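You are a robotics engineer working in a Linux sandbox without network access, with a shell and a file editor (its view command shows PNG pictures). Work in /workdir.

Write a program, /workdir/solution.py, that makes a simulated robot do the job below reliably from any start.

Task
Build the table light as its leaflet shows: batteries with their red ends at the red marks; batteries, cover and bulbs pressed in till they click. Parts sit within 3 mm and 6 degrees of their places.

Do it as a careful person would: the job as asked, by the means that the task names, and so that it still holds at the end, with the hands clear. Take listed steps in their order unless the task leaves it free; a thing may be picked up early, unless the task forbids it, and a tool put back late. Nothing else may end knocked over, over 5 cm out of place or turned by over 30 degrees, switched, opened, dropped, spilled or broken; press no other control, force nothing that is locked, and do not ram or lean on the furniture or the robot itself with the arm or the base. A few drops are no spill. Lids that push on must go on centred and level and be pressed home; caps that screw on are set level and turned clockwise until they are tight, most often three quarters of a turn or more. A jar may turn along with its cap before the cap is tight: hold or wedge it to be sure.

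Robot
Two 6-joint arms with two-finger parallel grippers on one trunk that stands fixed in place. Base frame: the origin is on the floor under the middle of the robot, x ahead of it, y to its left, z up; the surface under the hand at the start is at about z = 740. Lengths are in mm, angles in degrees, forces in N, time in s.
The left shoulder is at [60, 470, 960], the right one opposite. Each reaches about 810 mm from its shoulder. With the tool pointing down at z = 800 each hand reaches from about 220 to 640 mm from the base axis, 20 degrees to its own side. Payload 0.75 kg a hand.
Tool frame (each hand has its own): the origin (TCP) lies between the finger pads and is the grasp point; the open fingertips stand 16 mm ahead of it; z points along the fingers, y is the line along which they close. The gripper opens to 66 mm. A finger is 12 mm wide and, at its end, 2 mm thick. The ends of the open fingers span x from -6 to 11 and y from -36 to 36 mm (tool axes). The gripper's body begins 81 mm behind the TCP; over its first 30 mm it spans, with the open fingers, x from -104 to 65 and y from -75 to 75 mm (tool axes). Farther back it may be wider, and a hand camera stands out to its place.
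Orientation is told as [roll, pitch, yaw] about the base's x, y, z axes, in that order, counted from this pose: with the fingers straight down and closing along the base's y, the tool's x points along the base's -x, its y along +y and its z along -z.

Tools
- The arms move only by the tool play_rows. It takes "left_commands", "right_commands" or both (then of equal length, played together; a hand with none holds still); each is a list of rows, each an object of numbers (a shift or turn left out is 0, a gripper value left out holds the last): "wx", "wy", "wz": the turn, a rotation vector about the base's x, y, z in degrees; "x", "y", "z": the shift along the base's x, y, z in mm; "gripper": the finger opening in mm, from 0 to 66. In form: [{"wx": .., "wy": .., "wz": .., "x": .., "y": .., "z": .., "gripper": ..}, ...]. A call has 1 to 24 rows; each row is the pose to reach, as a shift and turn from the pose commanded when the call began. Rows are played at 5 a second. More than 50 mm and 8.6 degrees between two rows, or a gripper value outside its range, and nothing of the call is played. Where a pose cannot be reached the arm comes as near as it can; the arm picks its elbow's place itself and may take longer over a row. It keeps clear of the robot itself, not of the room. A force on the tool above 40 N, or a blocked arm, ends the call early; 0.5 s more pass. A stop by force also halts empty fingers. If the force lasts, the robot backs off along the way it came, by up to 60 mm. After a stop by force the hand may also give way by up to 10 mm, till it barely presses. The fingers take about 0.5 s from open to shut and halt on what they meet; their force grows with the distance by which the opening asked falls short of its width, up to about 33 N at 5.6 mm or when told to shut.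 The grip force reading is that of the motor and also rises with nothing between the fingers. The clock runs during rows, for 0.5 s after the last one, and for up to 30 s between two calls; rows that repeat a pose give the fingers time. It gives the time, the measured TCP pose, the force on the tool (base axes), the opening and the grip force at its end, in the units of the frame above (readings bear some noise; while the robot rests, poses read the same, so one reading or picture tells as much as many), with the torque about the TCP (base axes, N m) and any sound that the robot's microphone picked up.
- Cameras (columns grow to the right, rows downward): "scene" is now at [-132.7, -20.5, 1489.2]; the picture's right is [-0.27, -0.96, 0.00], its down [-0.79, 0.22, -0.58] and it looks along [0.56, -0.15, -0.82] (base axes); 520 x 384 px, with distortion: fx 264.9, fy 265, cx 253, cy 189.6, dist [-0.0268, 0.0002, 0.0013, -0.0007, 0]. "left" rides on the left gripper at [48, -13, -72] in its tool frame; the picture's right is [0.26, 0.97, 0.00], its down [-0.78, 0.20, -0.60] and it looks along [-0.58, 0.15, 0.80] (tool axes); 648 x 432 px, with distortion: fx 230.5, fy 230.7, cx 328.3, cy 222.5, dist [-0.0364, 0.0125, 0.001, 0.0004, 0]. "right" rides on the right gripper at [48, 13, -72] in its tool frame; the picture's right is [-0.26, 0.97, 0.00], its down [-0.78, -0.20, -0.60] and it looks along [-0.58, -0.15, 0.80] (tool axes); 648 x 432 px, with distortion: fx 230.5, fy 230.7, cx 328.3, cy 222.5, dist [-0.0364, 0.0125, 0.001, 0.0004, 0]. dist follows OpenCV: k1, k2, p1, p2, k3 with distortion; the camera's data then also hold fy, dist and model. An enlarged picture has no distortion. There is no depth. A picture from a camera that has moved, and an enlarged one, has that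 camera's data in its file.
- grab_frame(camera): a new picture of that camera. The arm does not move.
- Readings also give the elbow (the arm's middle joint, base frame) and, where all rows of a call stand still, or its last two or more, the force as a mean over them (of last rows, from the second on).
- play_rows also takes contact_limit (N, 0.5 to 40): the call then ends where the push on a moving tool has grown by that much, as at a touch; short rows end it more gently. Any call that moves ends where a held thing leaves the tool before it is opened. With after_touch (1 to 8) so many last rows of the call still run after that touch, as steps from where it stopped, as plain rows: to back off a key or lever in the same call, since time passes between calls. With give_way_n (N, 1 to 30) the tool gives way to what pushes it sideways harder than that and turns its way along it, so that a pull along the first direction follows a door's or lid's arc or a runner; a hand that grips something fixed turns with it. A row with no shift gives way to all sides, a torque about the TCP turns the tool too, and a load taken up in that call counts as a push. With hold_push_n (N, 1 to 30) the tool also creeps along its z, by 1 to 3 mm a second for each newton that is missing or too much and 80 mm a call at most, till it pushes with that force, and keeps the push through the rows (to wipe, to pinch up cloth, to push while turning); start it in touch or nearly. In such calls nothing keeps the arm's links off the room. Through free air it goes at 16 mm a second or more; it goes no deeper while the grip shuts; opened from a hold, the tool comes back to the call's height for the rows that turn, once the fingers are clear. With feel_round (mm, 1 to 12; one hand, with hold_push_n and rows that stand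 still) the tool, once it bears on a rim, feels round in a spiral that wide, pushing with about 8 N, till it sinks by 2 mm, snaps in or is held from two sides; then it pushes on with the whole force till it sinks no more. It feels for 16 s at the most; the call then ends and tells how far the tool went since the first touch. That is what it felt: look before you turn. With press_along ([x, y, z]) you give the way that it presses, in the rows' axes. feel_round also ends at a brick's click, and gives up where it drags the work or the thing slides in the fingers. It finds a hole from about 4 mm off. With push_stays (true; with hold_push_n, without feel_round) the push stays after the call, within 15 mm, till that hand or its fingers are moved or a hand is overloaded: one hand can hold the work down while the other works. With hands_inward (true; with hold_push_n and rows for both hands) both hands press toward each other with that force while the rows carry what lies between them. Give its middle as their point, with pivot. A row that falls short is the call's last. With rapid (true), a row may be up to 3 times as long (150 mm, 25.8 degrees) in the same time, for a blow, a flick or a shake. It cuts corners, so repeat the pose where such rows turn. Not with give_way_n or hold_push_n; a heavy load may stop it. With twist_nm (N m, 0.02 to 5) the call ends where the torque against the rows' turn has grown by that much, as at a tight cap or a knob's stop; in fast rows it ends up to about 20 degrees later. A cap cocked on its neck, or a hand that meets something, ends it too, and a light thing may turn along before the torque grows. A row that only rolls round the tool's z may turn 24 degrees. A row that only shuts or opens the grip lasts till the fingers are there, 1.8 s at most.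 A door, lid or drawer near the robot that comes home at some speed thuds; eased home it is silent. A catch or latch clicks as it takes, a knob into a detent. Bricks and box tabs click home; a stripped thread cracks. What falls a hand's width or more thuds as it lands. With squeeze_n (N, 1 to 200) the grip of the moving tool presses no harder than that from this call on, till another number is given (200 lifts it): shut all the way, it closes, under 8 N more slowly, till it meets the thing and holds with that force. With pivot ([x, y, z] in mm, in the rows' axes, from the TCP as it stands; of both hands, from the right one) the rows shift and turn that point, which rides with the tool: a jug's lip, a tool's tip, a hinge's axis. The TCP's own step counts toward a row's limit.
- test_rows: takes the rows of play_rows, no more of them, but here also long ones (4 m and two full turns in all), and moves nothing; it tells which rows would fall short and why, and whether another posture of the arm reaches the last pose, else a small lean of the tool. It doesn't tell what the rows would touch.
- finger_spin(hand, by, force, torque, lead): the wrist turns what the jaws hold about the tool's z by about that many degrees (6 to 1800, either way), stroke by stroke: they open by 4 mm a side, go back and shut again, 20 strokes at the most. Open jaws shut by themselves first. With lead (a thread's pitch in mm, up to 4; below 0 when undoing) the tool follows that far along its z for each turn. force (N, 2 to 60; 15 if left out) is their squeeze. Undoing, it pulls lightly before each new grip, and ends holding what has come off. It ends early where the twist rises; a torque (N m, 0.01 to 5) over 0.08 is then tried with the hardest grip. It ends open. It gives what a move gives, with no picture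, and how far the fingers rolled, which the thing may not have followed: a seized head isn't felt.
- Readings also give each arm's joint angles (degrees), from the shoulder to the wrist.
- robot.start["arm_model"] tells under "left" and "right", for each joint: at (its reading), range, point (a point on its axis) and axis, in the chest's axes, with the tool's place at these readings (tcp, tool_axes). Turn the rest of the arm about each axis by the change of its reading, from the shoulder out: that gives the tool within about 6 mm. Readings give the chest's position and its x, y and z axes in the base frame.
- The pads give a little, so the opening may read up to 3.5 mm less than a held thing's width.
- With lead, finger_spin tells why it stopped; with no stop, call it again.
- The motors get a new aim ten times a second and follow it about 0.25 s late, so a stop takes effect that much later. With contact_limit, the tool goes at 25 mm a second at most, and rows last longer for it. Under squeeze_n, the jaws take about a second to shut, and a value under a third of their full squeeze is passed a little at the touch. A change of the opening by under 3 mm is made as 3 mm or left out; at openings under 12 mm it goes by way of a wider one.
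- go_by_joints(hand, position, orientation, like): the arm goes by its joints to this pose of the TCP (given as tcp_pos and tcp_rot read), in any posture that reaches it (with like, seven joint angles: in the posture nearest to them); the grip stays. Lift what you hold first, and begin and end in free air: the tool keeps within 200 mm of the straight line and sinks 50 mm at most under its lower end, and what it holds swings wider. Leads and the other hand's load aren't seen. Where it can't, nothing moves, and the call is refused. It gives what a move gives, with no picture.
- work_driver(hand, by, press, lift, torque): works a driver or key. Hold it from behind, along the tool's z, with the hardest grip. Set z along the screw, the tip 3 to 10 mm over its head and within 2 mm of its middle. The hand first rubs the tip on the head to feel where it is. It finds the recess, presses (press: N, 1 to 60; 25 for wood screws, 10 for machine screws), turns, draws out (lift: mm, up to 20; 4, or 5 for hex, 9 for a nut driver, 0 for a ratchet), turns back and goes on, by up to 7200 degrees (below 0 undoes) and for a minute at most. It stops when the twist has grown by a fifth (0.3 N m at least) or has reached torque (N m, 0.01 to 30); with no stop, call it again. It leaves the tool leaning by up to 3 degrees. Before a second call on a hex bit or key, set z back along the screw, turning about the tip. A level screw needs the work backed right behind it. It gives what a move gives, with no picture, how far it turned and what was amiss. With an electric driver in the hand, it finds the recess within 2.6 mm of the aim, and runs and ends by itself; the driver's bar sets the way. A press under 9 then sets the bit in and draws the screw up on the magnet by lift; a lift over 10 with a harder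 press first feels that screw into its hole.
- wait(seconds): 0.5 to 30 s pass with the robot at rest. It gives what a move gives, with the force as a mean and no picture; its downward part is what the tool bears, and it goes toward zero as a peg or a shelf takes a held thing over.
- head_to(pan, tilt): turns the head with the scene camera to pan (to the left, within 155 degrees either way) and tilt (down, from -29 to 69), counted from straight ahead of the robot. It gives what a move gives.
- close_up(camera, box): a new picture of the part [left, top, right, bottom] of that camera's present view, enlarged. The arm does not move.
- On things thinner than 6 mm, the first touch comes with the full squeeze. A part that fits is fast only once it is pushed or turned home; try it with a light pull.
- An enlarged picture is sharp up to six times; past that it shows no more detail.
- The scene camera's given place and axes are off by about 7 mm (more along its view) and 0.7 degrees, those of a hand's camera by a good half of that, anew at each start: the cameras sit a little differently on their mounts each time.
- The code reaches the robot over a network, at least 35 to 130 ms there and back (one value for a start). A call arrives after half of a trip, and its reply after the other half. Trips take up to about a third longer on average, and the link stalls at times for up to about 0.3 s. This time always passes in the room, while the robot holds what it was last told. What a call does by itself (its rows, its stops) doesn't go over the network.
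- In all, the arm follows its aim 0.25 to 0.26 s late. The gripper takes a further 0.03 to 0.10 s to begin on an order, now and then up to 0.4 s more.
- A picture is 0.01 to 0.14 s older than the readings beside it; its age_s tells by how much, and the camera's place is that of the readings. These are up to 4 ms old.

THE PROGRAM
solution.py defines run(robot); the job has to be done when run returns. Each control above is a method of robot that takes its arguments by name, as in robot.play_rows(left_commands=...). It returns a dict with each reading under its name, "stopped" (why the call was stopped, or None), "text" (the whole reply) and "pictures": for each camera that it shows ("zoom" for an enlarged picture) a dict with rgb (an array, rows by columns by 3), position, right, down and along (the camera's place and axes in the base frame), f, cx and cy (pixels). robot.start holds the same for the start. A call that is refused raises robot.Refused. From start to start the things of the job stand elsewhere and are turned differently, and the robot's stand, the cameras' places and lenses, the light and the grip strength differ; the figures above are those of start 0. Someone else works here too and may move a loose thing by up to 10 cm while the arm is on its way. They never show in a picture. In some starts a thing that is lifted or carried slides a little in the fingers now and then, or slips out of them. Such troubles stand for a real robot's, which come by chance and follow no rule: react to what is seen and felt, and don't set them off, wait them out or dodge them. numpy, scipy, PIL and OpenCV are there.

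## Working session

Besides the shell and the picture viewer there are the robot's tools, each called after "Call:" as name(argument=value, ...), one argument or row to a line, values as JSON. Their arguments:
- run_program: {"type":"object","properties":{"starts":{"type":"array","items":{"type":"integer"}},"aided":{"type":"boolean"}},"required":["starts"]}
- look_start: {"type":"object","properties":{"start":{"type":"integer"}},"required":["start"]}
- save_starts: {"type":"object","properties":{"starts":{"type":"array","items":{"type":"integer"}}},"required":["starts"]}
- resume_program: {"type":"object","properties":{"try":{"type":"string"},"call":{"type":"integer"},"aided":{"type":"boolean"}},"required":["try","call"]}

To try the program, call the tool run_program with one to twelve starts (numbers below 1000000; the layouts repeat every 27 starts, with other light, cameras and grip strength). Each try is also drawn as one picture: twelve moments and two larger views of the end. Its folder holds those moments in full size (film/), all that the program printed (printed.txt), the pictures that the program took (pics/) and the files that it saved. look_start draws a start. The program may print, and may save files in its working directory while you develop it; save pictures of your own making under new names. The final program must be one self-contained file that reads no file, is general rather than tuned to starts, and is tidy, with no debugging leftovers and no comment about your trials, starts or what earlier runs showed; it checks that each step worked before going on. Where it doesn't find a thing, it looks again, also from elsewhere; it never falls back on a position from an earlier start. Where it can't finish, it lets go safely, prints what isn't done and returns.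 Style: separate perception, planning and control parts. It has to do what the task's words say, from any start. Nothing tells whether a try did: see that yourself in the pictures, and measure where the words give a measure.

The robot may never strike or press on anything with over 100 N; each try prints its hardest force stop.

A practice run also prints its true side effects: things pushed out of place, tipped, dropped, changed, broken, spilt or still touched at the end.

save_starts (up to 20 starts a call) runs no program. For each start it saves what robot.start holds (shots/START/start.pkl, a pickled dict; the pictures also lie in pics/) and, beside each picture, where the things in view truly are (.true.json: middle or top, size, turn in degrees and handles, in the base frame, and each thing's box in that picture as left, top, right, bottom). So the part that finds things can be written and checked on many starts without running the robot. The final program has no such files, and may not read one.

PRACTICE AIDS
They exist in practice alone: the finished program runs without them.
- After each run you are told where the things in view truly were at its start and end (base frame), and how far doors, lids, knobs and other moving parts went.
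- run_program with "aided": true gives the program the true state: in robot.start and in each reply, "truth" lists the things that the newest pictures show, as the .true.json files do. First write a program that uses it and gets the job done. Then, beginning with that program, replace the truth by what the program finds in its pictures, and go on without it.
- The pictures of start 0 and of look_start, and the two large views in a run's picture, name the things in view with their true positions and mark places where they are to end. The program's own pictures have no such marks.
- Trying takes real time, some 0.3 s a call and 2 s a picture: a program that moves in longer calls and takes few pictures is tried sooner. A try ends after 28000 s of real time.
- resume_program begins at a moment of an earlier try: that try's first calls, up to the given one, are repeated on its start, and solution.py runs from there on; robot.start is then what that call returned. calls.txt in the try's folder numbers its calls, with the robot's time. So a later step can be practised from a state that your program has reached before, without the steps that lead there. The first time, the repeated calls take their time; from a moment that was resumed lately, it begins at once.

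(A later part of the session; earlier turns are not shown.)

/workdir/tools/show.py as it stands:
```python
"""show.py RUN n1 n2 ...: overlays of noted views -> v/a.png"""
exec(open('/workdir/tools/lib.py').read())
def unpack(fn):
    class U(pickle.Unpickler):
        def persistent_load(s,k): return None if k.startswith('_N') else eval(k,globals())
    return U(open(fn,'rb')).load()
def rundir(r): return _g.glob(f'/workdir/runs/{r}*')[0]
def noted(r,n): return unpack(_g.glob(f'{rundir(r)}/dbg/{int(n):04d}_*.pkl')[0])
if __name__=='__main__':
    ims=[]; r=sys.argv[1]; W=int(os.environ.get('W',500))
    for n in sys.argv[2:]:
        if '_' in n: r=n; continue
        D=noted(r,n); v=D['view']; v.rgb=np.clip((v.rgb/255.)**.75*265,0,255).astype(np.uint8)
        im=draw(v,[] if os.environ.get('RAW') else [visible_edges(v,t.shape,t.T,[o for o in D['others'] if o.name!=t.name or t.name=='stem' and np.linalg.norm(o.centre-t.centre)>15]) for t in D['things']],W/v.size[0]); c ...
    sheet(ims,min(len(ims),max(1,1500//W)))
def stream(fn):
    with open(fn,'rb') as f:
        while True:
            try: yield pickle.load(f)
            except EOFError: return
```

Call:
run_program(
  starts=[1,3,7,12,15,20],
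  aided=true,
)

```text
start 1: the program ran to its end; ended at 1187 s after 590 calls; force stops 0; side effects: none; picture: runs/027_start1/film.png
truly, at the start (base frame, mm): table light base middle [369.0, -32.0, 761.0], turned 170.0 degrees; short stem middle [234.0, 139.0, 758.0], turned 85.0 degrees; red shade middle [228.0, -379.0, 764.0], turned 170.0 degrees; medium stem middle [553.0, 124.0, 788.0], turned 159.0 degrees; yellow shade middle [402.0, -321.0, 768.0], turned -98.0 degrees; tall stem middle [290.0, 282.0, 799.0], turned 90.0 degrees; green shade middle [577.0, -215.0, 765.0], turned 61.0 degrees; medium stem middle [223.0, 316.0, 780.0], turned 175.0 degrees; purple shade middle [219.0, -277.0, 764.0], turned 59.0 degrees; short stem middle [481.0, 192.0, 778.0], turned 17.0 degrees; blue shade middle [406.0, -395.0, 768.0], turned -90.0 degrees; push-in bulb middle [336.0, 327.0, 755.0], turned 92.0 degrees; push-in bulb middle [454.0, 65.0, 747.0], turned -68.0 degrees; push-in bulb middle [246.0, 65.0, 747.0], turned 174.0 degrees; push-in bulb middle [361.0, 94.0, 755.0], turned -122.0 degrees; push-in bulb middle [496.0, 355.0, 747.0], turned 17.0 degrees
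truly, at the end (base frame, mm): table light base middle [368.0, -32.0, 761.0], turned 170.0 degrees; short stem middle [234.0, 139.0, 758.0], turned 85.0 degrees; red shade middle [228.0, -379.0, 764.0], turned 170.0 degrees; medium stem middle [413.0, -68.0, 792.0], turned 161.0 degrees; yellow shade middle [402.0, -321.0, 768.0], turned -98.0 degrees; tall stem middle [290.0, 282.0, 799.0], turned 90.0 degrees; green shade middle [577.0, -215.0, 765.0], turned 61.0 degrees; medium stem middle [223.0, 316.0, 780.0], turned 175.0 degrees; purple shade middle [219.0, -277.0, 764.0], turned 59.0 degrees; short stem middle [265.0, -42.0, 782.0], turned 2.0 degrees; blue shade middle [406.0, -395.0, 768.0], turned -90.0 degrees; push-in bulb middle [336.0, 327.0, 755.0], turned 93.0 degrees; push-in bulb middle [454.0, 65.0, 747.0], turned -68.0 degrees; push-in bulb middle [246.0, 65.0, 747.0], turned 174.0 degrees; push-in bulb middle [361.0, 94.0, 755.0], turned -122.0 degrees; push-in bulb middle [496.0, 355.0, 747.0], turned 18.0 degrees
stem: not found where it was
stem: not found where it was
stem: not found where it was
stem: not found where it was
stem: not found where it was
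stem: not found where it was
stem: not found where it was
stem: not found where it was
stem: not found where it was
too many troubles

start 3: the program ran to its end; ended at 580 s after 433 calls; force stops 0; side effects: none; picture: runs/027_start3/film.png
truly, at the start (base frame, mm): table light base middle [558.0, 10.0, 761.0], turned -179.0 degrees; short stem middle [572.0, 350.0, 778.0], turned 93.0 degrees; red shade middle [398.0, -278.0, 768.0], turned -132.0 degrees; medium stem middle [328.0, 445.0, 780.0], turned 69.0 degrees; yellow shade middle [651.0, -137.0, 768.0], turned 14.0 degrees; tall stem middle [325.0, 321.0, 790.0], turned 150.0 degrees; green shade middle [465.0, -274.0, 768.0], turned -100.0 degrees; medium stem middle [409.0, 215.0, 789.0], turned 92.0 degrees; purple shade middle [526.0, -115.0, 768.0], turned 21.0 degrees; short stem middle [420.0, 152.0, 758.0], turned -14.0 degrees; blue shade middle [394.0, -142.0, 768.0], turned -32.0 degrees; push-in bulb middle [676.0, 391.0, 755.0], turned -49.0 degrees; push-in bulb middle [586.0, 227.0, 755.0], turned -77.0 degrees; push-in bulb middle [558.0, 414.0, 755.0], turned -124.0 degrees; push-in bulb middle [649.0, 336.0, 755.0], turned 153.0 degrees; push-in bulb middle [512.0, 218.0, 755.0], turned 127.0 degrees
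truly, at the end (base frame, mm): table light base middle [488.0, 25.0, 761.0], turned -164.0 degrees; short stem middle [572.0, 350.0, 778.0], turned 93.0 degrees; red shade middle [400.0, -278.0, 768.0], turned -132.0 degrees; medium stem middle [328.0, 445.0, 780.0], turned 69.0 degrees; yellow shade middle [653.0, -139.0, 768.0], turned 14.0 degrees; tall stem middle [325.0, 321.0, 790.0], turned 150.0 degrees; green shade middle [467.0, -275.0, 768.0], turned -101.0 degrees; medium stem middle [409.0, 215.0, 789.0], turned 92.0 degrees; purple shade middle [534.0, -89.0, 764.0], turned 17.0 degrees; short stem middle [420.0, 152.0, 758.0], turned -14.0 degrees; blue shade middle [396.0, -142.0, 768.0], turned -32.0 degrees; push-in bulb middle [676.0, 391.0, 755.0], turned -48.0 degrees; push-in bulb middle [586.0, 227.0, 755.0], turned -77.0 degrees; push-in bulb middle [558.0, 414.0, 755.0], turned -124.0 degrees; push-in bulb middle [649.0, 336.0, 755.0], turned 153.0 degrees; push-in bulb middle [512.0, 218.0, 755.0], turned 127.0 degrees
the right arm stopped: right hand out of reach, approached as far as the arm can
cover: not found where it was
the fingers met something on the way down
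base: not found where it was
base: not found where it was
base: not found where it was
cover: it cannot be put there as it sits in the fingers
the fingers met something on the way down
the fingers met something on the way down
too many troubles

start 7: the program ran to its end; ended at 284 s after 151 calls; force stops 0; side effects: none; picture: runs/027_start7/film.png
truly, at the start (base frame, mm): table light base middle [398.0, -21.0, 761.0], turned 54.0 degrees; short stem middle [391.0, 230.0, 778.0], turned 16.0 degrees; red shade middle [434.0, -194.0, 768.0], turned 44.0 degrees; medium stem middle [226.0, 359.0, 780.0], turned -85.0 degrees; yellow shade middle [529.0, -334.0, 768.0], turned 62.0 degrees; tall stem middle [608.0, 277.0, 785.0], turned 15.0 degrees; green shade middle [342.0, -225.0, 768.0], turned -24.0 degrees; medium stem middle [224.0, 141.0, 780.0], turned 134.0 degrees; purple shade middle [219.0, -328.0, 764.0], turned -88.0 degrees; short stem middle [514.0, 240.0, 778.0], turned -21.0 degrees; blue shade middle [357.0, -395.0, 768.0], turned -139.0 degrees; push-in bulb middle [479.0, 365.0, 755.0], turned -131.0 degrees; push-in bulb middle [389.0, 368.0, 755.0], turned 161.0 degrees; push-in bulb middle [290.0, 332.0, 768.0], turned -71.0 degrees; push-in bulb middle [484.0, 307.0, 755.0], turned -162.0 degrees; push-in bulb middle [538.0, 395.0, 751.0], turned 112.0 degrees
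truly, at the end (base frame, mm): table light base middle [397.0, -20.0, 761.0], turned 54.0 degrees; short stem middle [391.0, 230.0, 778.0], turned 16.0 degrees; red shade middle [434.0, -194.0, 768.0], turned 44.0 degrees; medium stem middle [226.0, 359.0, 780.0], turned -85.0 degrees; yellow shade middle [529.0, -334.0, 768.0], turned 62.0 degrees; tall stem middle [608.0, 277.0, 785.0], turned 15.0 degrees; green shade middle [342.0, -225.0, 768.0], turned -24.0 degrees; medium stem middle [224.0, 141.0, 780.0], turned 134.0 degrees; purple shade middle [219.0, -328.0, 764.0], turned -88.0 degrees; short stem middle [514.0, 240.0, 778.0], turned -21.0 degrees; blue shade middle [381.0, -387.0, 768.0], turned -134.0 degrees; push-in bulb middle [479.0, 365.0, 755.0], turned -131.0 degrees; push-in bulb middle [389.0, 368.0, 755.0], turned 161.0 degrees; push-in bulb middle [290.0, 332.0, 768.0], turned -71.0 degrees; push-in bulb middle [484.0, 307.0, 755.0], turned -162.0 degrees; push-in bulb middle [538.0, 395.0, 751.0], turned 112.0 degrees
cover: it cannot be put there as it sits in the fingers
cover: it cannot be put there as it sits in the fingers
cover: it cannot be put there as it sits in the fingers
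cover: it cannot be put there as it sits in the fingers
cover: it cannot be put there as it sits in the fingers
cover: it cannot be put there as it sits in the fingers
cover: it cannot be put there as it sits in the fingers
cover: it cannot be put there as it sits in the fingers
Stopped: cover: it cannot be put down
Not done: cover, stem, stem, stem, stem, stem, bulb, bulb, bulb, bulb, bulb, red shade, yellow shade, green shade, purple shade, blue shade

start 12: the program ran to its end; ended at 1120 s after 811 calls; force stops 0; side effects: none; picture: runs/027_start12/film.png
truly, at the start (base frame, mm): table light base middle [502.0, 27.0, 761.0], turned -21.0 degrees; short stem middle [542.0, 252.0, 778.0], turned -67.0 degrees; red shade middle [287.0, -241.0, 765.0], turned 122.0 degrees; medium stem middle [464.0, 425.0, 788.0], turned -81.0 degrees; yellow shade middle [533.0, -329.0, 768.0], turned -173.0 degrees; tall stem middle [529.0, 432.0, 798.0], turned -94.0 degrees; green shade middle [441.0, -246.0, 768.0], turned 123.0 degrees; medium stem middle [297.0, 171.0, 780.0], turned -62.0 degrees; purple shade middle [356.0, -261.0, 768.0], turned -9.0 degrees; short stem middle [439.0, 285.0, 778.0], turned 105.0 degrees; blue shade middle [439.0, -154.0, 768.0], turned 43.0 degrees; push-in bulb middle [299.0, 394.0, 755.0], turned -17.0 degrees; push-in bulb middle [596.0, 366.0, 755.0], turned -101.0 degrees; push-in bulb middle [570.0, 167.0, 747.0], turned -85.0 degrees; push-in bulb middle [531.0, 327.0, 755.0], turned 141.0 degrees; push-in bulb middle [515.0, 382.0, 755.0], turned -164.0 degrees
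truly, at the end (base frame, mm): table light base middle [416.0, 19.0, 761.0], turned -35.0 degrees; short stem middle [350.0, 99.0, 782.0], turned 64.0 degrees; red shade middle [350.0, 99.0, 817.0], turned -35.0 degrees; medium stem middle [473.0, 14.0, 792.0], turned -162.0 degrees; yellow shade middle [391.0, 70.0, 837.0], turned 100.0 degrees; tall stem middle [432.0, 42.0, 802.0], turned 148.0 degrees; green shade middle [432.0, 42.0, 857.0], turned 1.0 degrees; medium stem middle [391.0, 71.0, 792.0], turned 75.0 degrees; purple shade middle [473.0, 14.0, 837.0], turned 155.0 degrees; short stem middle [513.0, -15.0, 782.0], turned -21.0 degrees; blue shade middle [513.0, -15.0, 817.0], turned 166.0 degrees; push-in bulb middle [350.0, 99.0, 824.0], turned -136.0 degrees; push-in bulb middle [391.0, 71.0, 844.0], turned -177.0 degrees; push-in bulb middle [432.0, 42.0, 864.0], turned -89.0 degrees; push-in bulb middle [473.0, 14.0, 844.0], turned 71.0 degrees; battery middle [423.0, -19.0, 781.0], turned -36.0 degrees
stem: not found where it was
bulb: no click here, so it is tried elsewhere
bulb: no click here, so it is tried elsewhere
bulb: no click here, so it is tried elsewhere
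The light is built.

start 15: the program ran to its end; ended at 220 s after 173 calls; force stops 0; side effects: none; picture: runs/027_start15/film.png
truly, at the start (base frame, mm): table light base middle [411.0, 30.0, 761.0], turned 160.0 degrees; short stem middle [453.0, 244.0, 778.0], turned 83.0 degrees; red shade middle [456.0, -344.0, 768.0], turned 17.0 degrees; medium stem middle [309.0, 214.0, 788.0], turned -74.0 degrees; yellow shade middle [301.0, -149.0, 768.0], turned -163.0 degrees; tall stem middle [600.0, 350.0, 798.0], turned 94.0 degrees; green shade middle [461.0, -269.0, 768.0], turned 90.0 degrees; medium stem middle [514.0, 357.0, 788.0], turned -131.0 degrees; purple shade middle [268.0, -276.0, 764.0], turned 146.0 degrees; short stem middle [424.0, 181.0, 778.0], turned -7.0 degrees; blue shade middle [312.0, -385.0, 765.0], turned 125.0 degrees; push-in bulb middle [586.0, 418.0, 755.0], turned 106.0 degrees; push-in bulb middle [589.0, 196.0, 755.0], turned -127.0 degrees; push-in bulb middle [614.0, 306.0, 755.0], turned 54.0 degrees; push-in bulb middle [534.0, 237.0, 755.0], turned 87.0 degrees; push-in bulb middle [637.0, 161.0, 747.0], turned -17.0 degrees
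truly, at the end (base frame, mm): table light base middle [413.0, 29.0, 761.0], turned 159.0 degrees; short stem middle [451.0, 244.0, 778.0], turned 83.0 degrees; red shade middle [456.0, -344.0, 768.0], turned 17.0 degrees; medium stem middle [308.0, 214.0, 788.0], turned -74.0 degrees; yellow shade middle [301.0, -149.0, 768.0], turned -163.0 degrees; tall stem middle [599.0, 350.0, 798.0], turned 94.0 degrees; green shade middle [461.0, -269.0, 768.0], turned 90.0 degrees; medium stem middle [512.0, 358.0, 788.0], turned -130.0 degrees; purple shade middle [268.0, -276.0, 764.0], turned 146.0 degrees; short stem middle [423.0, 181.0, 778.0], turned -7.0 degrees; blue shade middle [312.0, -385.0, 765.0], turned 125.0 degrees; push-in bulb middle [585.0, 419.0, 755.0], turned 69.0 degrees; push-in bulb middle [588.0, 197.0, 755.0], turned -125.0 degrees; push-in bulb middle [612.0, 307.0, 755.0], turned 54.0 degrees; push-in bulb middle [533.0, 237.0, 755.0], turned 86.0 degrees; push-in bulb middle [637.0, 161.0, 747.0], turned -17.0 degrees
Stopped: no way is found to bring a cover to its place
Not done: cover, stem, stem, stem, stem, stem, bulb, bulb, bulb, bulb, bulb, red shade, yellow shade, green shade, purple shade, blue shade

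start 20: the program crashed; ended at 643 s after 465 calls; force stops 0; side effects: none; picture: runs/027_start20/film.png
truly, at the start (base frame, mm): table light base middle [463.0, 25.0, 761.0], turned -157.0 degrees; short stem middle [299.0, 323.0, 778.0], turned 61.0 degrees; red shade middle [284.0, -185.0, 765.0], turned -92.0 degrees; medium stem middle [398.0, 173.0, 780.0], turned 74.0 degrees; yellow shade middle [436.0, -141.0, 768.0], turned -58.0 degrees; tall stem middle [530.0, 324.0, 798.0], turned -7.0 degrees; green shade middle [565.0, -124.0, 768.0], turned 46.0 degrees; medium stem middle [460.0, 318.0, 788.0], turned 83.0 degrees; purple shade middle [467.0, -347.0, 768.0], turned -84.0 degrees; short stem middle [530.0, 429.0, 778.0], turned 85.0 degrees; blue shade middle [375.0, -111.0, 764.0], turned 179.0 degrees; push-in bulb middle [601.0, 456.0, 747.0], turned 29.0 degrees; push-in bulb middle [264.0, 430.0, 747.0], turned -167.0 degrees; push-in bulb middle [531.0, 274.0, 755.0], turned -166.0 degrees; push-in bulb middle [522.0, 224.0, 755.0], turned -162.0 degrees; push-in bulb middle [444.0, 426.0, 755.0], turned -45.0 degrees
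truly, at the end (base frame, mm): table light base middle [461.0, 27.0, 761.0], turned -157.0 degrees; short stem middle [379.0, -37.0, 782.0], turned 116.0 degrees; red shade middle [284.0, -185.0, 765.0], turned -92.0 degrees; medium stem middle [425.0, -18.0, 792.0], turned -141.0 degrees; yellow shade middle [436.0, -141.0, 768.0], turned -58.0 degrees; tall stem middle [471.0, 1.0, 802.0], turned 98.0 degrees; green shade middle [565.0, -124.0, 768.0], turned 46.0 degrees; medium stem middle [518.0, 21.0, 792.0], turned 24.0 degrees; purple shade middle [467.0, -347.0, 768.0], turned -84.0 degrees; blue shade middle [375.0, -111.0, 764.0], turned 179.0 degrees; push-in bulb middle [471.0, 2.0, 864.0], turned 77.0 degrees; push-in bulb middle [264.0, 430.0, 747.0], turned -167.0 degrees; push-in bulb middle [531.0, 274.0, 755.0], turned -166.0 degrees; push-in bulb middle [465.0, 142.0, 749.0], turned 148.0 degrees; push-in bulb middle [444.0, 426.0, 755.0], turned -45.0 degrees; battery middle [477.0, 63.0, 780.0], turned -158.0 degrees
bulb: no click here, so it is tried elsewhere
stem: not found where it was
A stem has left its place.
Traceback (most recent call last):
  File "solution.py", line 3133, in run
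    else: _run(robot)
          ~~~~^^^^^^^
  File "solution.py", line 3072, in run
    builder.build()
    ~~~~~~~~~~~~~^^
  File "solution.py", line 2949, in build
    self.work_on(seats)
    ~~~~~~~~~~~~^^^^^^^
  File "solution.py", line 2958, in work_on
    carry = Carry(self.crew, self.planner, self.choose(seats))
                                           ~~~~~~~~~~~^^^^^^^
  File "solution.py", line 2975, in choose
    or next(filter(None, map(planner.clearing_move, planner.in_the_way(parts))), None))
                                                    ~~~~~~~~~~~~~~~~~~^^^^^^^
  File "solution.py", line 2076, in in_the_way
    near = {other: min(np.linalg.norm((other.centre - part.centre)[:2]) - other.middle[2] for part in parts)
                   ~~~^^^^^^^^^^^^^^^^^^^^^^^^^^^^^^^^^^^^^^^^^^^^^^^^^^^^^^^^^^^^^^^^^^^^^^^^^^^^^^^^^^^^^^
ValueError: min() iterable argument is empty
```

```bash
cd /workdir; ls -la --time-style=full-iso runs/027_*/log.txt; for s in 1 7 15; do echo "== $s"; grep -E "MOVE|heard|TROUBLE|seated|stayed|search|loose|inspect" runs/027_start$s/log.txt | cut -c1-170 | head -64; done
```

```text
-rw-r--r-- 1 agent agent 27490 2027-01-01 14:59:32.155618097 +0000 runs/027_start1/log.txt
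-rw-r--r-- 1 agent agent 36186 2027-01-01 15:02:11.066859262 +0000 runs/027_start12/log.txt
-rw-r--r-- 1 agent agent  5701 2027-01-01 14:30:33.706779235 +0000 runs/027_start15/log.txt
-rw-r--r-- 1 agent agent 21728 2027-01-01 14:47:11.558821322 +0000 runs/027_start20/log.txt
-rw-r--r-- 1 agent agent 16837 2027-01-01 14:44:35.544592191 +0000 runs/027_start3/log.txt
-rw-r--r-- 1 agent agent  7795 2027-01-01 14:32:51.290785038 +0000 runs/027_start7/log.txt
== 1
45 c42 51s search missing={} doubtful=[('stem', array([551., 122., 788.]), np.float64(0.63)), ('stem', array([221., 314., 780.]), np.float64(0.6)), ('stem', array([232., 
55 c49 90s search missing={} doubtful=[('stem', array([551., 122., 788.]), np.float64(0.64)), ('stem', array([287., 280., 799.]), np.float64(0.6)), ('stem', array([232., 
65 c56 128s search missing={} doubtful=[('stem', array([551., 122., 788.]), np.float64(0.64)), ('stem', array([231., 138., 758.]), np.float64(0.62)), ('stem', array([287.
72 c61 165s search missing={} doubtful=[('stem', array([232., 137., 758.]), np.float64(0.62)), ('stem', array([287., 280., 799.]), np.float64(0.62)), ('yellow shade', arr
73 c61 165s MOVE part=battery at=[460 361 748] arm=left cost=0.67 to=[424 -17.0 779] seat=True
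76 c63 198s loose share=0.95 n=156 like=0.92
77 c63 198s inspect d=[-0.4 0.8 -0.7 -1.4 -1.0 -2.5] over=-0.23 grip=[0.0 80 0.0] w=14.00 open=26.00 cost=0.77
107 c88 230s heard what=snap
109 c91 235s MOVE part=battery at=[558 193 755] arm=left cost=1.02 to=[367 -7.0 779] seat=True
112 c93 238s loose share=0.97 n=145 like=0.93
113 c93 238s inspect d=[-0.6 0.3 0.8 -0.8 -1.7 0.4] over=-1.58 grip=[-0.0 -90 -0.0] w=14.00 open=26.00 cost=0.93
140 c116 271s heard what=snap
143 c130 281s MOVE part=cover at=[532 -382 759] arm=right cost=0.37 to=[370 -7.0 770] seat=True
146 c132 286s loose share=1.00 n=154 like=1.00
147 c132 286s inspect d=[-0.9 0.3 -0.1 0.3 0.3 0.2] over=0.28 grip=[0.0 0.0 0.0] w=29.00 open=41.00 cost=0.39
172 c153 313s heard what=snap
175 c167 322s MOVE part=stem at=[478 190 778] arm=left cost=0.12 to=[263 -44 752] seat=True
178 c169 334s loose share=0.83 n=155 like=0.75
179 c169 334s inspect d=[0.4 0.6 -0.0 0.8 -0.6 -0.0] over=-0.67 grip=[0.0 -25 0.0] w=39.00 open=51.00 cost=0.16
214 c197 370s seated off=[2.7 -3.4 16.8 0.7 -0.6 0.0] home=False f=[2.4 -3.7 0.8]
234 c211 388s seated off=[0.6 0.0 16.8 1.2 0.1 -0.0] home=False f=[-0.9 3.7 -1.0]
254 c225 402s seated off=[-0.3 -1.1 -0.3 -0.4 0.1 0.0] home=True f=[-2.5 4.5 -1.2]
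257 c228 406s loose share=0.89 n=141 like=0.95
258 c228 406s stayed off=[-0.3 -0.5 -1.2 0.1 0.0 -0.0]
259 c228 406s MOVE part=stem at=[551 122 788] arm=left cost=0.14 to=[411 -70 752] seat=True
262 c230 414s loose share=0.81 n=181 like=0.66
263 c230 414s inspect d=[-0.1 0.0 -0.0 0.3 0.4 0.0] over=-0.51 grip=[0.0 -25 0.0] w=39.00 open=51.00 cost=0.25
291 c251 438s seated off=[0.5 -1.0 -0.3 0.2 0.0 -0.0] home=True f=[1.5 -2.2 0.4]
294 c254 442s loose share=0.79 n=161 like=0.83
295 c254 442s stayed off=[-0.5 -1.1 -0.5 -0.6 0.6 0.0]
296 c254 442s MOVE part=stem at=[220 314 780] arm=left cost=0.71 to=[312 -53 752] seat=True
299 c256 450s loose share=0.71 n=177 like=0.25
300 c256 450s TROUBLE why=stem: not found where it was
305 c258 452s search missing={'stem': 1, 'bulb': 2, 'yellow shade': 1, 'purple shade': 1} doubtful=[('stem', array([218., 316., 770.]), 0.57), ('stem', array([286., 278.,
331 c286 485s search missing={} doubtful=[('stem', array([231., 137., 758.]), np.float64(0.52)), ('yellow shade', array([ 400., -322.,  769.]), np.float64(0.58)), ('bulb'
341 c295 514s search missing={} doubtful=[('stem', array([231., 137., 758.]), np.float64(0.58)), ('yellow shade', array([ 399., -323.,  768.]), np.float64(0.58)), ('bulb'
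342 c295 514s MOVE part=stem at=[220 314 780] arm=left cost=0.71 to=[312 -53 752] seat=True
345 c297 538s loose share=0.72 n=177 like=0.24
346 c297 538s TROUBLE why=stem: not found where it was
351 c299 540s search missing={'stem': 1, 'bulb': 1, 'yellow shade': 1} doubtful=[('stem', array([218., 312., 770.]), 0.53)]
377 c327 573s search missing={} doubtful=[('stem', array([232., 137., 759.]), np.float64(0.5)), ('yellow shade', array([ 399., -323.,  768.]), np.float64(0.53)), ('bulb',
387 c336 600s search missing={} doubtful=[('stem', array([231., 137., 758.]), np.float64(0.61)), ('yellow shade', array([ 399., -323.,  768.]), np.float64(0.54)), ('bulb'
388 c336 600s MOVE part=stem at=[219 314 780] arm=left cost=0.63 to=[312 -53 752] seat=True
391 c338 622s loose share=0.72 n=175 like=0.22
392 c338 622s TROUBLE why=stem: not found where it was
397 c340 624s search missing={'stem': 1, 'bulb': 1, 'yellow shade': 1} doubtful=[('stem', array([218., 315., 770.]), np.float64(0.56))]
423 c368 658s search missing={} doubtful=[('stem', array([286., 280., 799.]), np.float64(0.65)), ('stem', array([219., 314., 780.]), np.float64(0.6)), ('stem', array([231
433 c375 687s search missing={} doubtful=[('stem', array([286., 280., 799.]), np.float64(0.64)), ('stem', array([219., 315., 780.]), np.float64(0.62)), ('stem', array([23
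443 c383 728s search missing={} doubtful=[('stem', array([230., 137., 758.]), np.float64(0.56)), ('yellow shade', array([ 399., -323.,  768.]), np.float64(0.51)), ('bulb'
444 c383 728s MOVE part=stem at=[219 315 780] arm=left cost=0.63 to=[312 -53 752] seat=True
447 c385 760s loose share=0.69 n=172 like=0.26
448 c385 760s TROUBLE why=stem: not found where it was
453 c387 762s search missing={'stem': 1, 'bulb': 2, 'yellow shade': 1} doubtful=[('stem', array([218., 314., 770.]), 0.53)]
479 c415 795s search missing={} doubtful=[('stem', array([231., 137., 758.]), np.float64(0.52)), ('yellow shade', array([ 399., -323.,  768.]), np.float64(0.56)), ('bulb'
489 c424 823s search missing={} doubtful=[('stem', array([231., 137., 758.]), np.float64(0.57)), ('yellow shade', array([ 399., -323.,  768.]), np.float64(0.52)), ('bulb'
490 c424 823s MOVE part=stem at=[219 314 780] arm=left cost=0.63 to=[311 -53 752] seat=True
493 c426 845s loose share=0.70 n=173 like=0.24
494 c426 845s TROUBLE why=stem: not found where it was
499 c428 847s search missing={'stem': 1, 'bulb': 1, 'yellow shade': 1} doubtful=[('stem', array([218., 315., 770.]), np.float64(0.56))]
525 c456 881s search missing={} doubtful=[('stem', array([231., 137., 758.]), np.float64(0.56)), ('yellow shade', array([ 399., -323.,  768.]), np.float64(0.51)), ('bulb'
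535 c465 911s search missing={} doubtful=[('stem', array([231., 137., 758.]), np.float64(0.6)), ('yellow shade', array([ 399., -322.,  768.]), np.float64(0.49)), ('bulb',
536 c465 911s MOVE part=stem at=[219 314 780] arm=left cost=0.71 to=[311 -53 752] seat=True
539 c467 932s loose share=0.72 n=181 like=0.25
540 c467 932s TROUBLE why=stem: not found where it was
== 7
49 c44 50s search missing={} doubtful=[('stem', array([219., 145., 780.]), np.float64(0.63)), ('green shade', array([ 345., -221.,  768.]), np.float64(0.4)), ('yellow sha
59 c52 92s search missing={'bulb': 1} doubtful=[('green shade', array([ 344., -220.,  768.]), np.float64(0.41)), ('yellow shade', array([ 534., -329.,  769.]), np.float64
75 c63 123s search missing={} doubtful=[('green shade', array([ 344., -220.,  768.]), np.float64(0.38)), ('yellow shade', array([ 534., -329.,  768.]), np.float64(0.35)),
85 c69 152s search missing={'bulb': 1} doubtful=[('green shade', array([ 343., -220.,  768.]), np.float64(0.37)), ('yellow shade', array([ 534., -329.,  769.]), np.float6
86 c69 152s MOVE part=battery at=[603 352 747] arm=left cost=0.82 to=[421 -28 779] seat=True
89 c71 183s loose share=0.94 n=156 like=0.92
90 c71 183s inspect d=[-0.3 -0.0 0.2 0.8 0.0 0.1] over=-0.92 grip=[0.0 80 0.0] w=14.00 open=26.00 cost=0.83
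118 c94 212s heard what=snap
120 c97 216s MOVE part=battery at=[544 162 756] arm=left cost=0.92 to=[386 -74 779] seat=True
123 c99 218s loose share=0.97 n=144 like=0.83
124 c99 218s inspect d=[0.1 0.1 0.5 -0.4 1.2 -0.1] over=-1.71 grip=[0.0 -80 0.0] w=14.00 open=26.00 cost=0.93
149 c120 248s heard what=snap
152 c134 256s MOVE part=cover at=[459 -294 759] arm=right cost=0.42 to=[418 -30 770] seat=True
155 c136 260s loose share=1.00 n=174 like=1.00
156 c136 260s inspect d=[-3.8 -2.6 -0.0 0.6 -2.9 -0.3] over=-0.70 grip=[0.0 -9.0 0.0] w=29.00 open=41.00 cost=0.52
168 c147 272s TROUBLE why=cover: it cannot be put there as it sits in the fingers
169 c147 272s TROUBLE why=cover: it cannot be put there as it sits in the fingers
170 c147 272s TROUBLE why=cover: it cannot be put there as it sits in the fingers
171 c147 272s TROUBLE why=cover: it cannot be put there as it sits in the fingers
172 c147 272s TROUBLE why=cover: it cannot be put there as it sits in the fingers
173 c147 272s TROUBLE why=cover: it cannot be put there as it sits in the fingers
174 c147 272s TROUBLE why=cover: it cannot be put there as it sits in the fingers
175 c147 272s TROUBLE why=cover: it cannot be put there as it sits in the fingers
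== 15
51 c44 49s search missing={} doubtful=[]
52 c44 49s MOVE part=battery at=[288 301 754] arm=left cost=1.13 to=[420 59 779] seat=True
55 c47 60s loose share=0.97 n=156 like=0.95
56 c47 60s inspect d=[0.6 0.3 0.7 0.7 -1.7 0.5] over=-0.89 grip=[0.0 -70 0.0] w=14.00 open=26.00 cost=1.21
85 c72 95s heard what=snap
87 c75 99s MOVE part=battery at=[562 357 761] arm=left cost=5.25 to=[474 41 779] seat=True
90 c78 110s loose share=0.83 n=156 like=0.57
91 c78 110s inspect d=[-0.6 -0.7 -0.1 0.5 0.0 0.1] over=0.00 grip=[0.0 40 0.0] w=14.00 open=20.00 cost=4.99
121 c101 141s heard what=snap
149 c142 177s search missing={} doubtful=[]
175 c170 212s search missing={} doubtful=[('red shade', array([ 462., -341.,  768.]), np.float64(0.65))]
179 c172 217s search missing={} doubtful=[]
```

```bash
cd /workdir && W=750 python3 tools/show.py 027_start1/ 299 262 2>&1 | tail -3; sed -i 's#def rundir(r): return _g.glob(f./workdir/runs/{r}\*.)\[0\]#def rundir(r): return (_g.glob(f"/workdir/runs/{r}")+_g.glob(f"/workdir/runs/{r}".replace("_","_start"))+_g.glob(f"/workdir/runs/{r}*"))[0]#' tools/show.py; grep -n "def rundir" tools/show.py; W=500 python3 tools/show.py 027_1 299 262 178 027_7 155 027_20 1 2>&1 | tail -1; awk '$1>=156 && $1<=168' runs/027_start7/log.txt | cut -c1-200;  grep -E "MOVE|heard|TROUBLE|seated|stayed|search|check|base" runs/027_start20/log.txt | cut -c1-150 | tail -32
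```

```text
    def noted(r,n): return unpack(_g.glob(f'{rundir(r)}/dbg/{int(n):04d}_*.pkl')[0])
                                  ~~~~~~~~~~~~~~~~~~~~~~~~~~~~~~~~~~~~~~~~~~~~~~^^^
IndexError: list index out of range
7:def rundir(r): return (_g.glob(f"/workdir/runs/{r}")+_g.glob(f"/workdir/runs/{r}".replace("_","_start"))+_g.glob(f"/workdir/runs/{r}*"))[0]
156 c136 260s inspect d=[-3.8 -2.6 -0.0 0.6 -2.9 -0.3] over=-0.70 grip=[0.0 -9.0 0.0] w=29.00 open=41.00 cost=0.52
164 c144 269s close k=6 off=[1.3 1.2 0.7]
165 c145 270s grip miss=[1.3 1.4 0.7 -0.2 0.4 -0.5] width=28.00 f=[-4.1 -2.7 1.8] ff=28.40
167 c147 272s held share=0.05 n=100 d=[1.4 -0.0 0.9 0.2 1.4 -0.0] w=28.00
168 c147 272s TROUBLE why=cover: it cannot be put there as it sits in the fingers
165 c147 247s heard what=snap
167 c161 257s base share=0.94 place=[459.7 28.3 -156.8]
168 c161 257s MOVE part=stem at=[297 324 778] arm=left cost=0.14 to=[380 -37 752] seat=True
200 c184 293s seated off=[0.5 -0.9 -0.5 2.5 1.1 -0.0] home=True f=[-0.4 -1.4 0.4]
204 c187 296s stayed off=[0.7 -1.3 -1.4 -0.2 -0.3 0.0]
205 c187 296s MOVE part=stem at=[527 432 778] arm=left cost=0.26 to=[564 41 752] seat=True
240 c213 332s seated off=[0.9 -1.0 -0.3 -1.6 -1.7 0.0] home=True f=[3.1 -2.7 -3.0]
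244 c216 336s stayed off=[0.3 -0.8 -1.3 0.0 0.0 -0.0]
245 c216 336s MOVE part=stem at=[397 174 780] arm=left cost=0.16 to=[426 -17.0 752] seat=True
283 c246 377s seated off=[1.1 0.1 0.2 0.8 -0.2 -0.0] home=True f=[-1.4 1.3 -0.7]
287 c249 381s stayed off=[1.1 0.9 -1.1 0.5 -0.3 -0.0]
288 c249 381s MOVE part=stem at=[458 320 788] arm=left cost=0.29 to=[517 23 752] seat=True
322 c274 414s seated off=[1.4 -0.4 -0.2 -1.4 -3.5 0.0] home=True f=[10.2 -9.9 0.2]
326 c277 417s stayed off=[1.7 0.6 -1.0 0.6 -0.9 -0.0]
327 c277 417s MOVE part=stem at=[528 327 798] arm=left cost=0.21 to=[471 4.0 752] seat=True
362 c303 452s seated off=[2.3 0.3 0.5 0.7 -0.6 -0.0] home=True f=[-6.2 8.2 -1.6]
366 c306 456s stayed off=[1.6 0.4 -1.0 0.2 -0.9 -0.0]
367 c317 460s base share=0.85 place=[460.9 29.5 -157]
368 c317 460s MOVE part=bulb at=[598 459 748] arm=left cost=1.09 to=[471 4.0 844] seat=True
403 c343 497s seated off=[0.2 7.0 1.3 6.5 -0.4 0.1] home=False f=[-5.2 3.0 0.7]
422 c356 510s seated off=[0.2 3.5 0.5 2.8 -1.2 0.0] home=True f=[3.7 -2.3 2.7]
430 c363 518s stayed off=[-0.3 3.1 1.1 2.8 -0.0 0.0]
431 c363 518s MOVE part=bulb at=[520 226 756] arm=left cost=1.37 to=[425 -17.0 824] seat=True
466 c390 553s seated off=[-1.6 -0.0 1.4 -0.0 -0.5 0.0] home=True f=[0.3 -0.3 -0.4]
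471 c393 557s TROUBLE why=bulb: no click here, so it is tried elsewhere
496 c412 585s seated off=[-3.5 0.3 8.1 -0.2 -0.2 0.0] home=False f=[2.3 -1.1 0.1]
505 c419 591s heard what=snap
518 c427 602s seated off=[2.3 -2.3 18.6 -2.8 -1.0 -0.0] home=False f=[5.4 -1.8 -0.2]
539 c442 619s seated off=[0.2 -2.3 21 -3.0 -0.7 -0.0] home=False f=[-0.5 -0.8 -2.8]
543 c444 621s TROUBLE why=stem: not found where it was
544 c455 626s base share=0.80 place=[461.8 29.4 -157]
545 c455 626s check name=stem share=0.20 n=124
```

```bash
cd /workdir && awk '$1>=368' runs/027_start20/log.txt | grep -vE "close|travel" | cut -c1-165
```

```text
368 c317 460s MOVE part=bulb at=[598 459 748] arm=left cost=1.09 to=[471 4.0 844] seat=True
371 c319 467s loose share=0.90 n=124 like=0.98
372 c319 467s inspect d=[-0.8 1.4 -0.5 3.0 0.4 1.8] over=0.41 grip=[0.0 -55 0.0] w=15.00 open=27.00 cost=1.23
378 c325 475s grip miss=[1.5 -0.1 -0.2 0.1 0.3 0.1] width=13.70 f=[1.2 -1.0 1.5] ff=25.70
380 c327 477s held share=0.94 n=71 d=[0.5 -0.5 -0.3 1.1 2.1 0.1] w=13.70
383 c329 482s held share=0.92 n=71 d=[0.3 -0.2 -0.6 -0.2 -2.1 0.4] w=13.70
384 c329 482s guide share=0.89 n=136 d=[0.2 -0.9 0.2 -0.1 -0.1 -0.0]
386 c331 484s held share=0.92 n=72 d=[0.0 -0.1 -0.0 -0.2 0.0 0.2] w=13.70
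387 c331 484s guide share=0.86 n=142 d=[-0.1 0.1 0.2 -0.0 -0.1 -0.0]
394 c336 489s lined miss=[0.5 -0.4 8.9 0.1 0.2 -0.4] f=[-3.9 2.0 -0.2] q=[35.4 44.4 71.5 63.3 51.4 -95.5]
396 c338 492s enter N=3.00 miss=[0.6 0.2 2.9 0.0 -0.2 -0.2] f=[-1.3 1.2 0.6] click=0
397 c339 493s press N=6.00 miss=[0.4 0.1 0.7 -0.3 -0.2 -0.1] f=[2.4 -2.4 6.6] click=0 w=13.70
398 c340 494s press N=13.00 miss=[-0.1 0.5 0.4 -0.2 -0.1 -0.3] f=[-2.0 1.0 14.1] click=0 w=13.70
399 c341 496s press N=20.00 miss=[-0.1 0.4 0.3 -0.3 0.0 -0.4] f=[-4.8 4.2 20.1] click=0 w=13.70
401 c343 497s held share=0.78 n=77 d=[1.6 -0.1 -3.0 -0.3 7.0 0.5] w=13.70
402 c343 497s guide share=0.91 n=123 d=[-0.9 0.3 0.5 0.1 -0.7 0.0]
403 c343 497s seated off=[0.2 7.0 1.3 6.5 -0.4 0.1] home=False f=[-5.2 3.0 0.7]
405 c345 499s held share=0.90 n=72 d=[-2.0 0.1 2.3 0.4 -8.1 -0.2] w=13.70
406 c345 499s guide share=0.87 n=135 d=[0.2 -0.4 0.2 -0.1 -0.1 0.0]
408 c347 500s held share=0.89 n=72 d=[-0.2 0.1 0.4 -0.1 0.3 -0.0] w=13.70
409 c347 500s guide share=0.83 n=139 d=[-0.1 0.1 0.2 -0.0 -0.1 -0.0]
413 c349 503s lined miss=[-0.4 -0.0 9.3 -0.2 -1.4 -0.0] f=[-0.6 1.1 2.7] q=[35.7 43.9 72.1 62.4 50.8 -96.3]
415 c351 505s enter N=3.00 miss=[-2.1 0.9 1.0 -0.1 -1.1 0.1] f=[-4.9 3.6 4.4] click=0
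416 c352 506s press N=6.00 miss=[-0.7 -0.3 0.9 -0.4 -1.3 0.2] f=[-1.5 1.0 8.7] click=0 w=13.70
417 c353 508s press N=13.00 miss=[-1.6 -0.5 0.5 -0.6 -1.2 -0.0] f=[-2.6 1.8 16.8] click=0 w=13.70
418 c354 509s press N=20.00 miss=[-0.6 -0.4 -0.3 -0.5 -1.4 0.2] f=[2.5 -1.8 23.1] click=0 w=13.80
420 c356 510s held share=0.86 n=57 d=[-0.1 0.0 -1.9 -0.0 3.9 -0.0] w=13.70
421 c356 510s guide share=0.89 n=121 d=[-0.5 -0.1 0.6 0.2 -0.6 0.0]
422 c356 510s seated off=[0.2 3.5 0.5 2.8 -1.2 0.0] home=True f=[3.7 -2.3 2.7]
424 c358 512s held share=0.63 n=76 d=[0.8 -0.2 -1.2 0.4 2.8 -0.3] w=13.70
425 c358 512s guide share=0.89 n=123 d=[-3.3 1.1 0.8 -0.6 -2.4 0.0]
426 c358 512s pulled high=1.55 f=[-0.2 -0.8 -4.0] up=1.19
428 c363 518s guide share=0.86 n=118 d=[1.4 -0.5 0.2 -0.0 -0.0 -0.0]
429 c363 518s loose share=0.93 n=108 like=1.03
430 c363 518s stayed off=[-0.3 3.1 1.1 2.8 -0.0 0.0]
431 c363 518s MOVE part=bulb at=[520 226 756] arm=left cost=1.37 to=[425 -17.0 824] seat=True
434 c365 523s loose share=0.89 n=141 like=1.01
435 c365 523s inspect d=[-0.8 0.3 -0.1 0.1 0.3 1.1] over=0.30 grip=[0.0 -70 0.0] w=15.00 open=27.00 cost=1.41
443 c373 532s grip miss=[0.1 0.1 0.7 0.4 0.9 0.1] width=13.70 f=[8.0 -4.6 0.7] ff=25.70
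445 c375 534s held share=0.93 n=88 d=[-0.1 -0.3 -0.1 0.6 2.1 0.1] w=13.70
448 c378 541s held share=0.95 n=87 d=[0.2 -0.1 -0.1 0.1 -0.6 -0.0] w=13.70
449 c378 541s guide share=0.85 n=116 d=[-0.1 0.2 0.5 -0.3 0.4 -0.0]
451 c380 542s held share=0.91 n=86 d=[-0.2 -0.0 0.4 -0.2 0.1 0.3] w=13.70
452 c380 542s guide share=0.79 n=130 d=[-0.1 0.1 0.5 -0.3 0.4 -0.0]
457 c383 546s lined miss=[0.5 -0.0 10.2 0.4 0.3 0.0] f=[0.0 0.0 2.4] q=[72.4 53.5 68 -79.6 67.8 119.3]
459 c385 548s enter N=3.00 miss=[-0.8 2.7 1.7 0.2 0.2 0.5] f=[0.6 -2.0 3.7] click=0
460 c386 549s press N=6.00 miss=[-0.5 1.9 1.4 0.1 -0.3 0.3] f=[0.1 1.0 8.4] click=0 w=13.70
461 c387 550s press N=13.00 miss=[-0.6 1.6 1.1 0.2 -0.4 0.3] f=[0.0 1.2 16.9] click=0 w=13.70
462 c388 552s press N=20.00 miss=[-0.7 0.8 0.8 0.2 -0.5 0.3] f=[0.8 -2.6 22.1] click=0 w=13.80
464 c390 553s held share=0.90 n=73 d=[0.1 -0.0 -0.8 0.6 -0.1 -0.7] w=13.70
465 c390 553s guide share=0.85 n=143 d=[0.6 1.4 0.6 -1.0 0.2 -0.0]
466 c390 553s seated off=[-1.6 -0.0 1.4 -0.0 -0.5 0.0] home=True f=[0.3 -0.3 -0.4]
468 c392 555s held share=0.85 n=82 d=[-0.1 0.0 0.3 -0.1 -0.0 0.1] w=13.70
469 c392 555s guide share=0.82 n=141 d=[-0.4 2.5 0.7 -2.8 -0.4 -0.0]
470 c392 555s pulled high=6.49 f=[3.4 -8.0 -3.7] up=5.10
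471 c393 557s TROUBLE why=bulb: no click here, so it is tried elsewhere
474 c396 566s held share=0.92 n=85 d=[-0.1 0.0 0.2 -0.1 -0.7 0.1] w=13.70
475 c396 566s guide share=0.83 n=111 d=[0.5 -1.4 0.1 -0.1 -0.2 0.0]
477 c398 567s held share=0.94 n=85 d=[0.0 0.0 0.0 0.1 0.1 -0.1] w=13.70
478 c398 567s guide share=0.88 n=131 d=[-0.4 -0.0 0.0 -0.3 -0.1 0.0]
488 c406 576s lined miss=[1.4 0.2 17.9 0.3 0.2 -0.2] f=[7.7 -3.5 -4.0] q=[26.2 55.8 66.2 86.8 52.2 -113.8]
490 c408 578s enter N=3.00 miss=[-2.8 0.8 8.4 0.0 -0.4 0.0] f=[0.2 0.6 1.4] click=0
491 c409 580s enter N=7.00 miss=[-3.4 0.5 8.2 -0.0 -0.2 -0.1] f=[-2.3 0.4 6.5] click=0
492 c410 584s enter N=5.00 miss=[-3.1 0.2 8.3 -0.1 -0.5 -0.0] f=[-0.4 0.8 6.4] click=0
494 c412 585s held share=0.95 n=85 d=[-0.0 0.0 0.0 -0.0 0.0 0.0] w=13.70
495 c412 585s guide share=0.85 n=141 d=[0.5 -0.1 0.4 -0.2 -0.3 0.0]
496 c412 585s seated off=[-3.5 0.3 8.1 -0.2 -0.2 0.0] home=False f=[2.3 -1.1 0.1]
498 c414 586s held share=0.98 n=85 d=[0.0 -0.0 -0.0 -0.0 0.2 0.1] w=13.70
499 c414 586s guide share=0.87 n=120 d=[-0.1 0.2 0.1 -0.2 -0.1 0.0]
501 c416 588s held share=0.98 n=85 d=[0.0 -0.0 0.0 0.0 0.2 0.0] w=13.70
502 c416 588s guide share=0.87 n=106 d=[-0.4 0.4 0.1 -0.1 -0.1 -0.0]
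505 c419 591s heard what=snap
510 c421 593s lined miss=[2.0 -0.6 18.1 -2.1 -2.1 1.1] f=[-4.9 3.6 10.0] q=[26.2 55.6 68.8 92.6 52.1 -120.7]
512 c423 596s enter N=3.00 miss=[3.3 -3.8 17.9 -3.2 -2.5 0.9] f=[-1.2 1.8 13.6] click=0
513 c424 597s enter N=7.00 miss=[3.2 -3.4 17.8 -3.2 -2.7 1.1] f=[1.0 -0.3 17.0] click=0
514 c425 601s enter N=5.00 miss=[3.3 -3.5 17.3 -3.0 -2.5 1.1] f=[-4.1 2.4 15.8] click=0
516 c427 602s held share=0.94 n=80 d=[-1.5 0.1 0.5 0.6 1.8 -1.0] w=13.80
517 c427 602s guide share=0.87 n=138 d=[0.7 -1.5 0.5 1.0 -0.0 -0.0]
518 c427 602s seated off=[2.3 -2.3 18.6 -2.8 -1.0 -0.0] home=False f=[5.4 -1.8 -0.2]
520 c429 604s held share=0.99 n=81 d=[0.4 -0.0 -0.4 -0.2 -0.7 0.4] w=13.80
521 c429 604s guide share=0.83 n=138 d=[0.0 0.1 6.8 0.7 -0.5 0.0]
523 c431 605s held share=0.98 n=86 d=[0.1 -0.0 -0.1 -0.2 -0.5 0.2] w=13.80
524 c431 605s guide share=0.62 n=136 d=[-0.4 0.6 7.3 -0.8 -0.8 0.0]
531 c436 610s lined miss=[0.2 -1.4 13.6 -1.3 -2.0 -0.4] f=[0.4 -0.9 3.9] q=[26.5 55.2 69.6 94.1 51.7 -122.7]
533 c438 613s enter N=3.00 miss=[1.4 -2.0 13.6 -1.9 -2.5 -0.1] f=[-2.8 1.7 11.9] click=0
534 c439 614s enter N=7.00 miss=[1.4 -2.0 13.5 -1.9 -2.5 -0.1] f=[-0.1 0.6 14.5] click=0
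535 c440 618s enter N=5.00 miss=[1.9 -2.5 13.1 -1.8 -2.0 -0.2] f=[-1.6 0.0 11.0] click=0
537 c442 619s held share=0.93 n=82 d=[-1.0 0.0 0.7 1.1 1.8 -1.7] w=13.90
538 c442 619s guide share=0.84 n=136 d=[0.4 -1.5 0.6 1.9 0.0 0.0]
539 c442 619s seated off=[0.2 -2.3 21 -3.0 -0.7 -0.0] home=False f=[-0.5 -0.8 -2.8]
541 c444 621s held share=0.95 n=82 d=[0.0 0.0 0.0 -0.1 -0.2 0.1] w=13.90
542 c444 621s guide share=0.27 n=66 d=[-8.7 -1.2 -0.8 0.0 -0.2 0.0]
543 c444 621s TROUBLE why=stem: not found where it was
544 c455 626s base share=0.80 place=[461.8 29.4 -157]
545 c455 626s check name=stem share=0.20 n=124
548 c458 634s held share=0.96 n=79 d=[0.8 -0.0 -1.2 -1.0 1.6 1.6] w=13.80
```

```bash
cd /workdir && W=500 python3 tools/show.py 027_1 299 262 178 027_7 155 167 027_20 421
```

```text
(no output)
```

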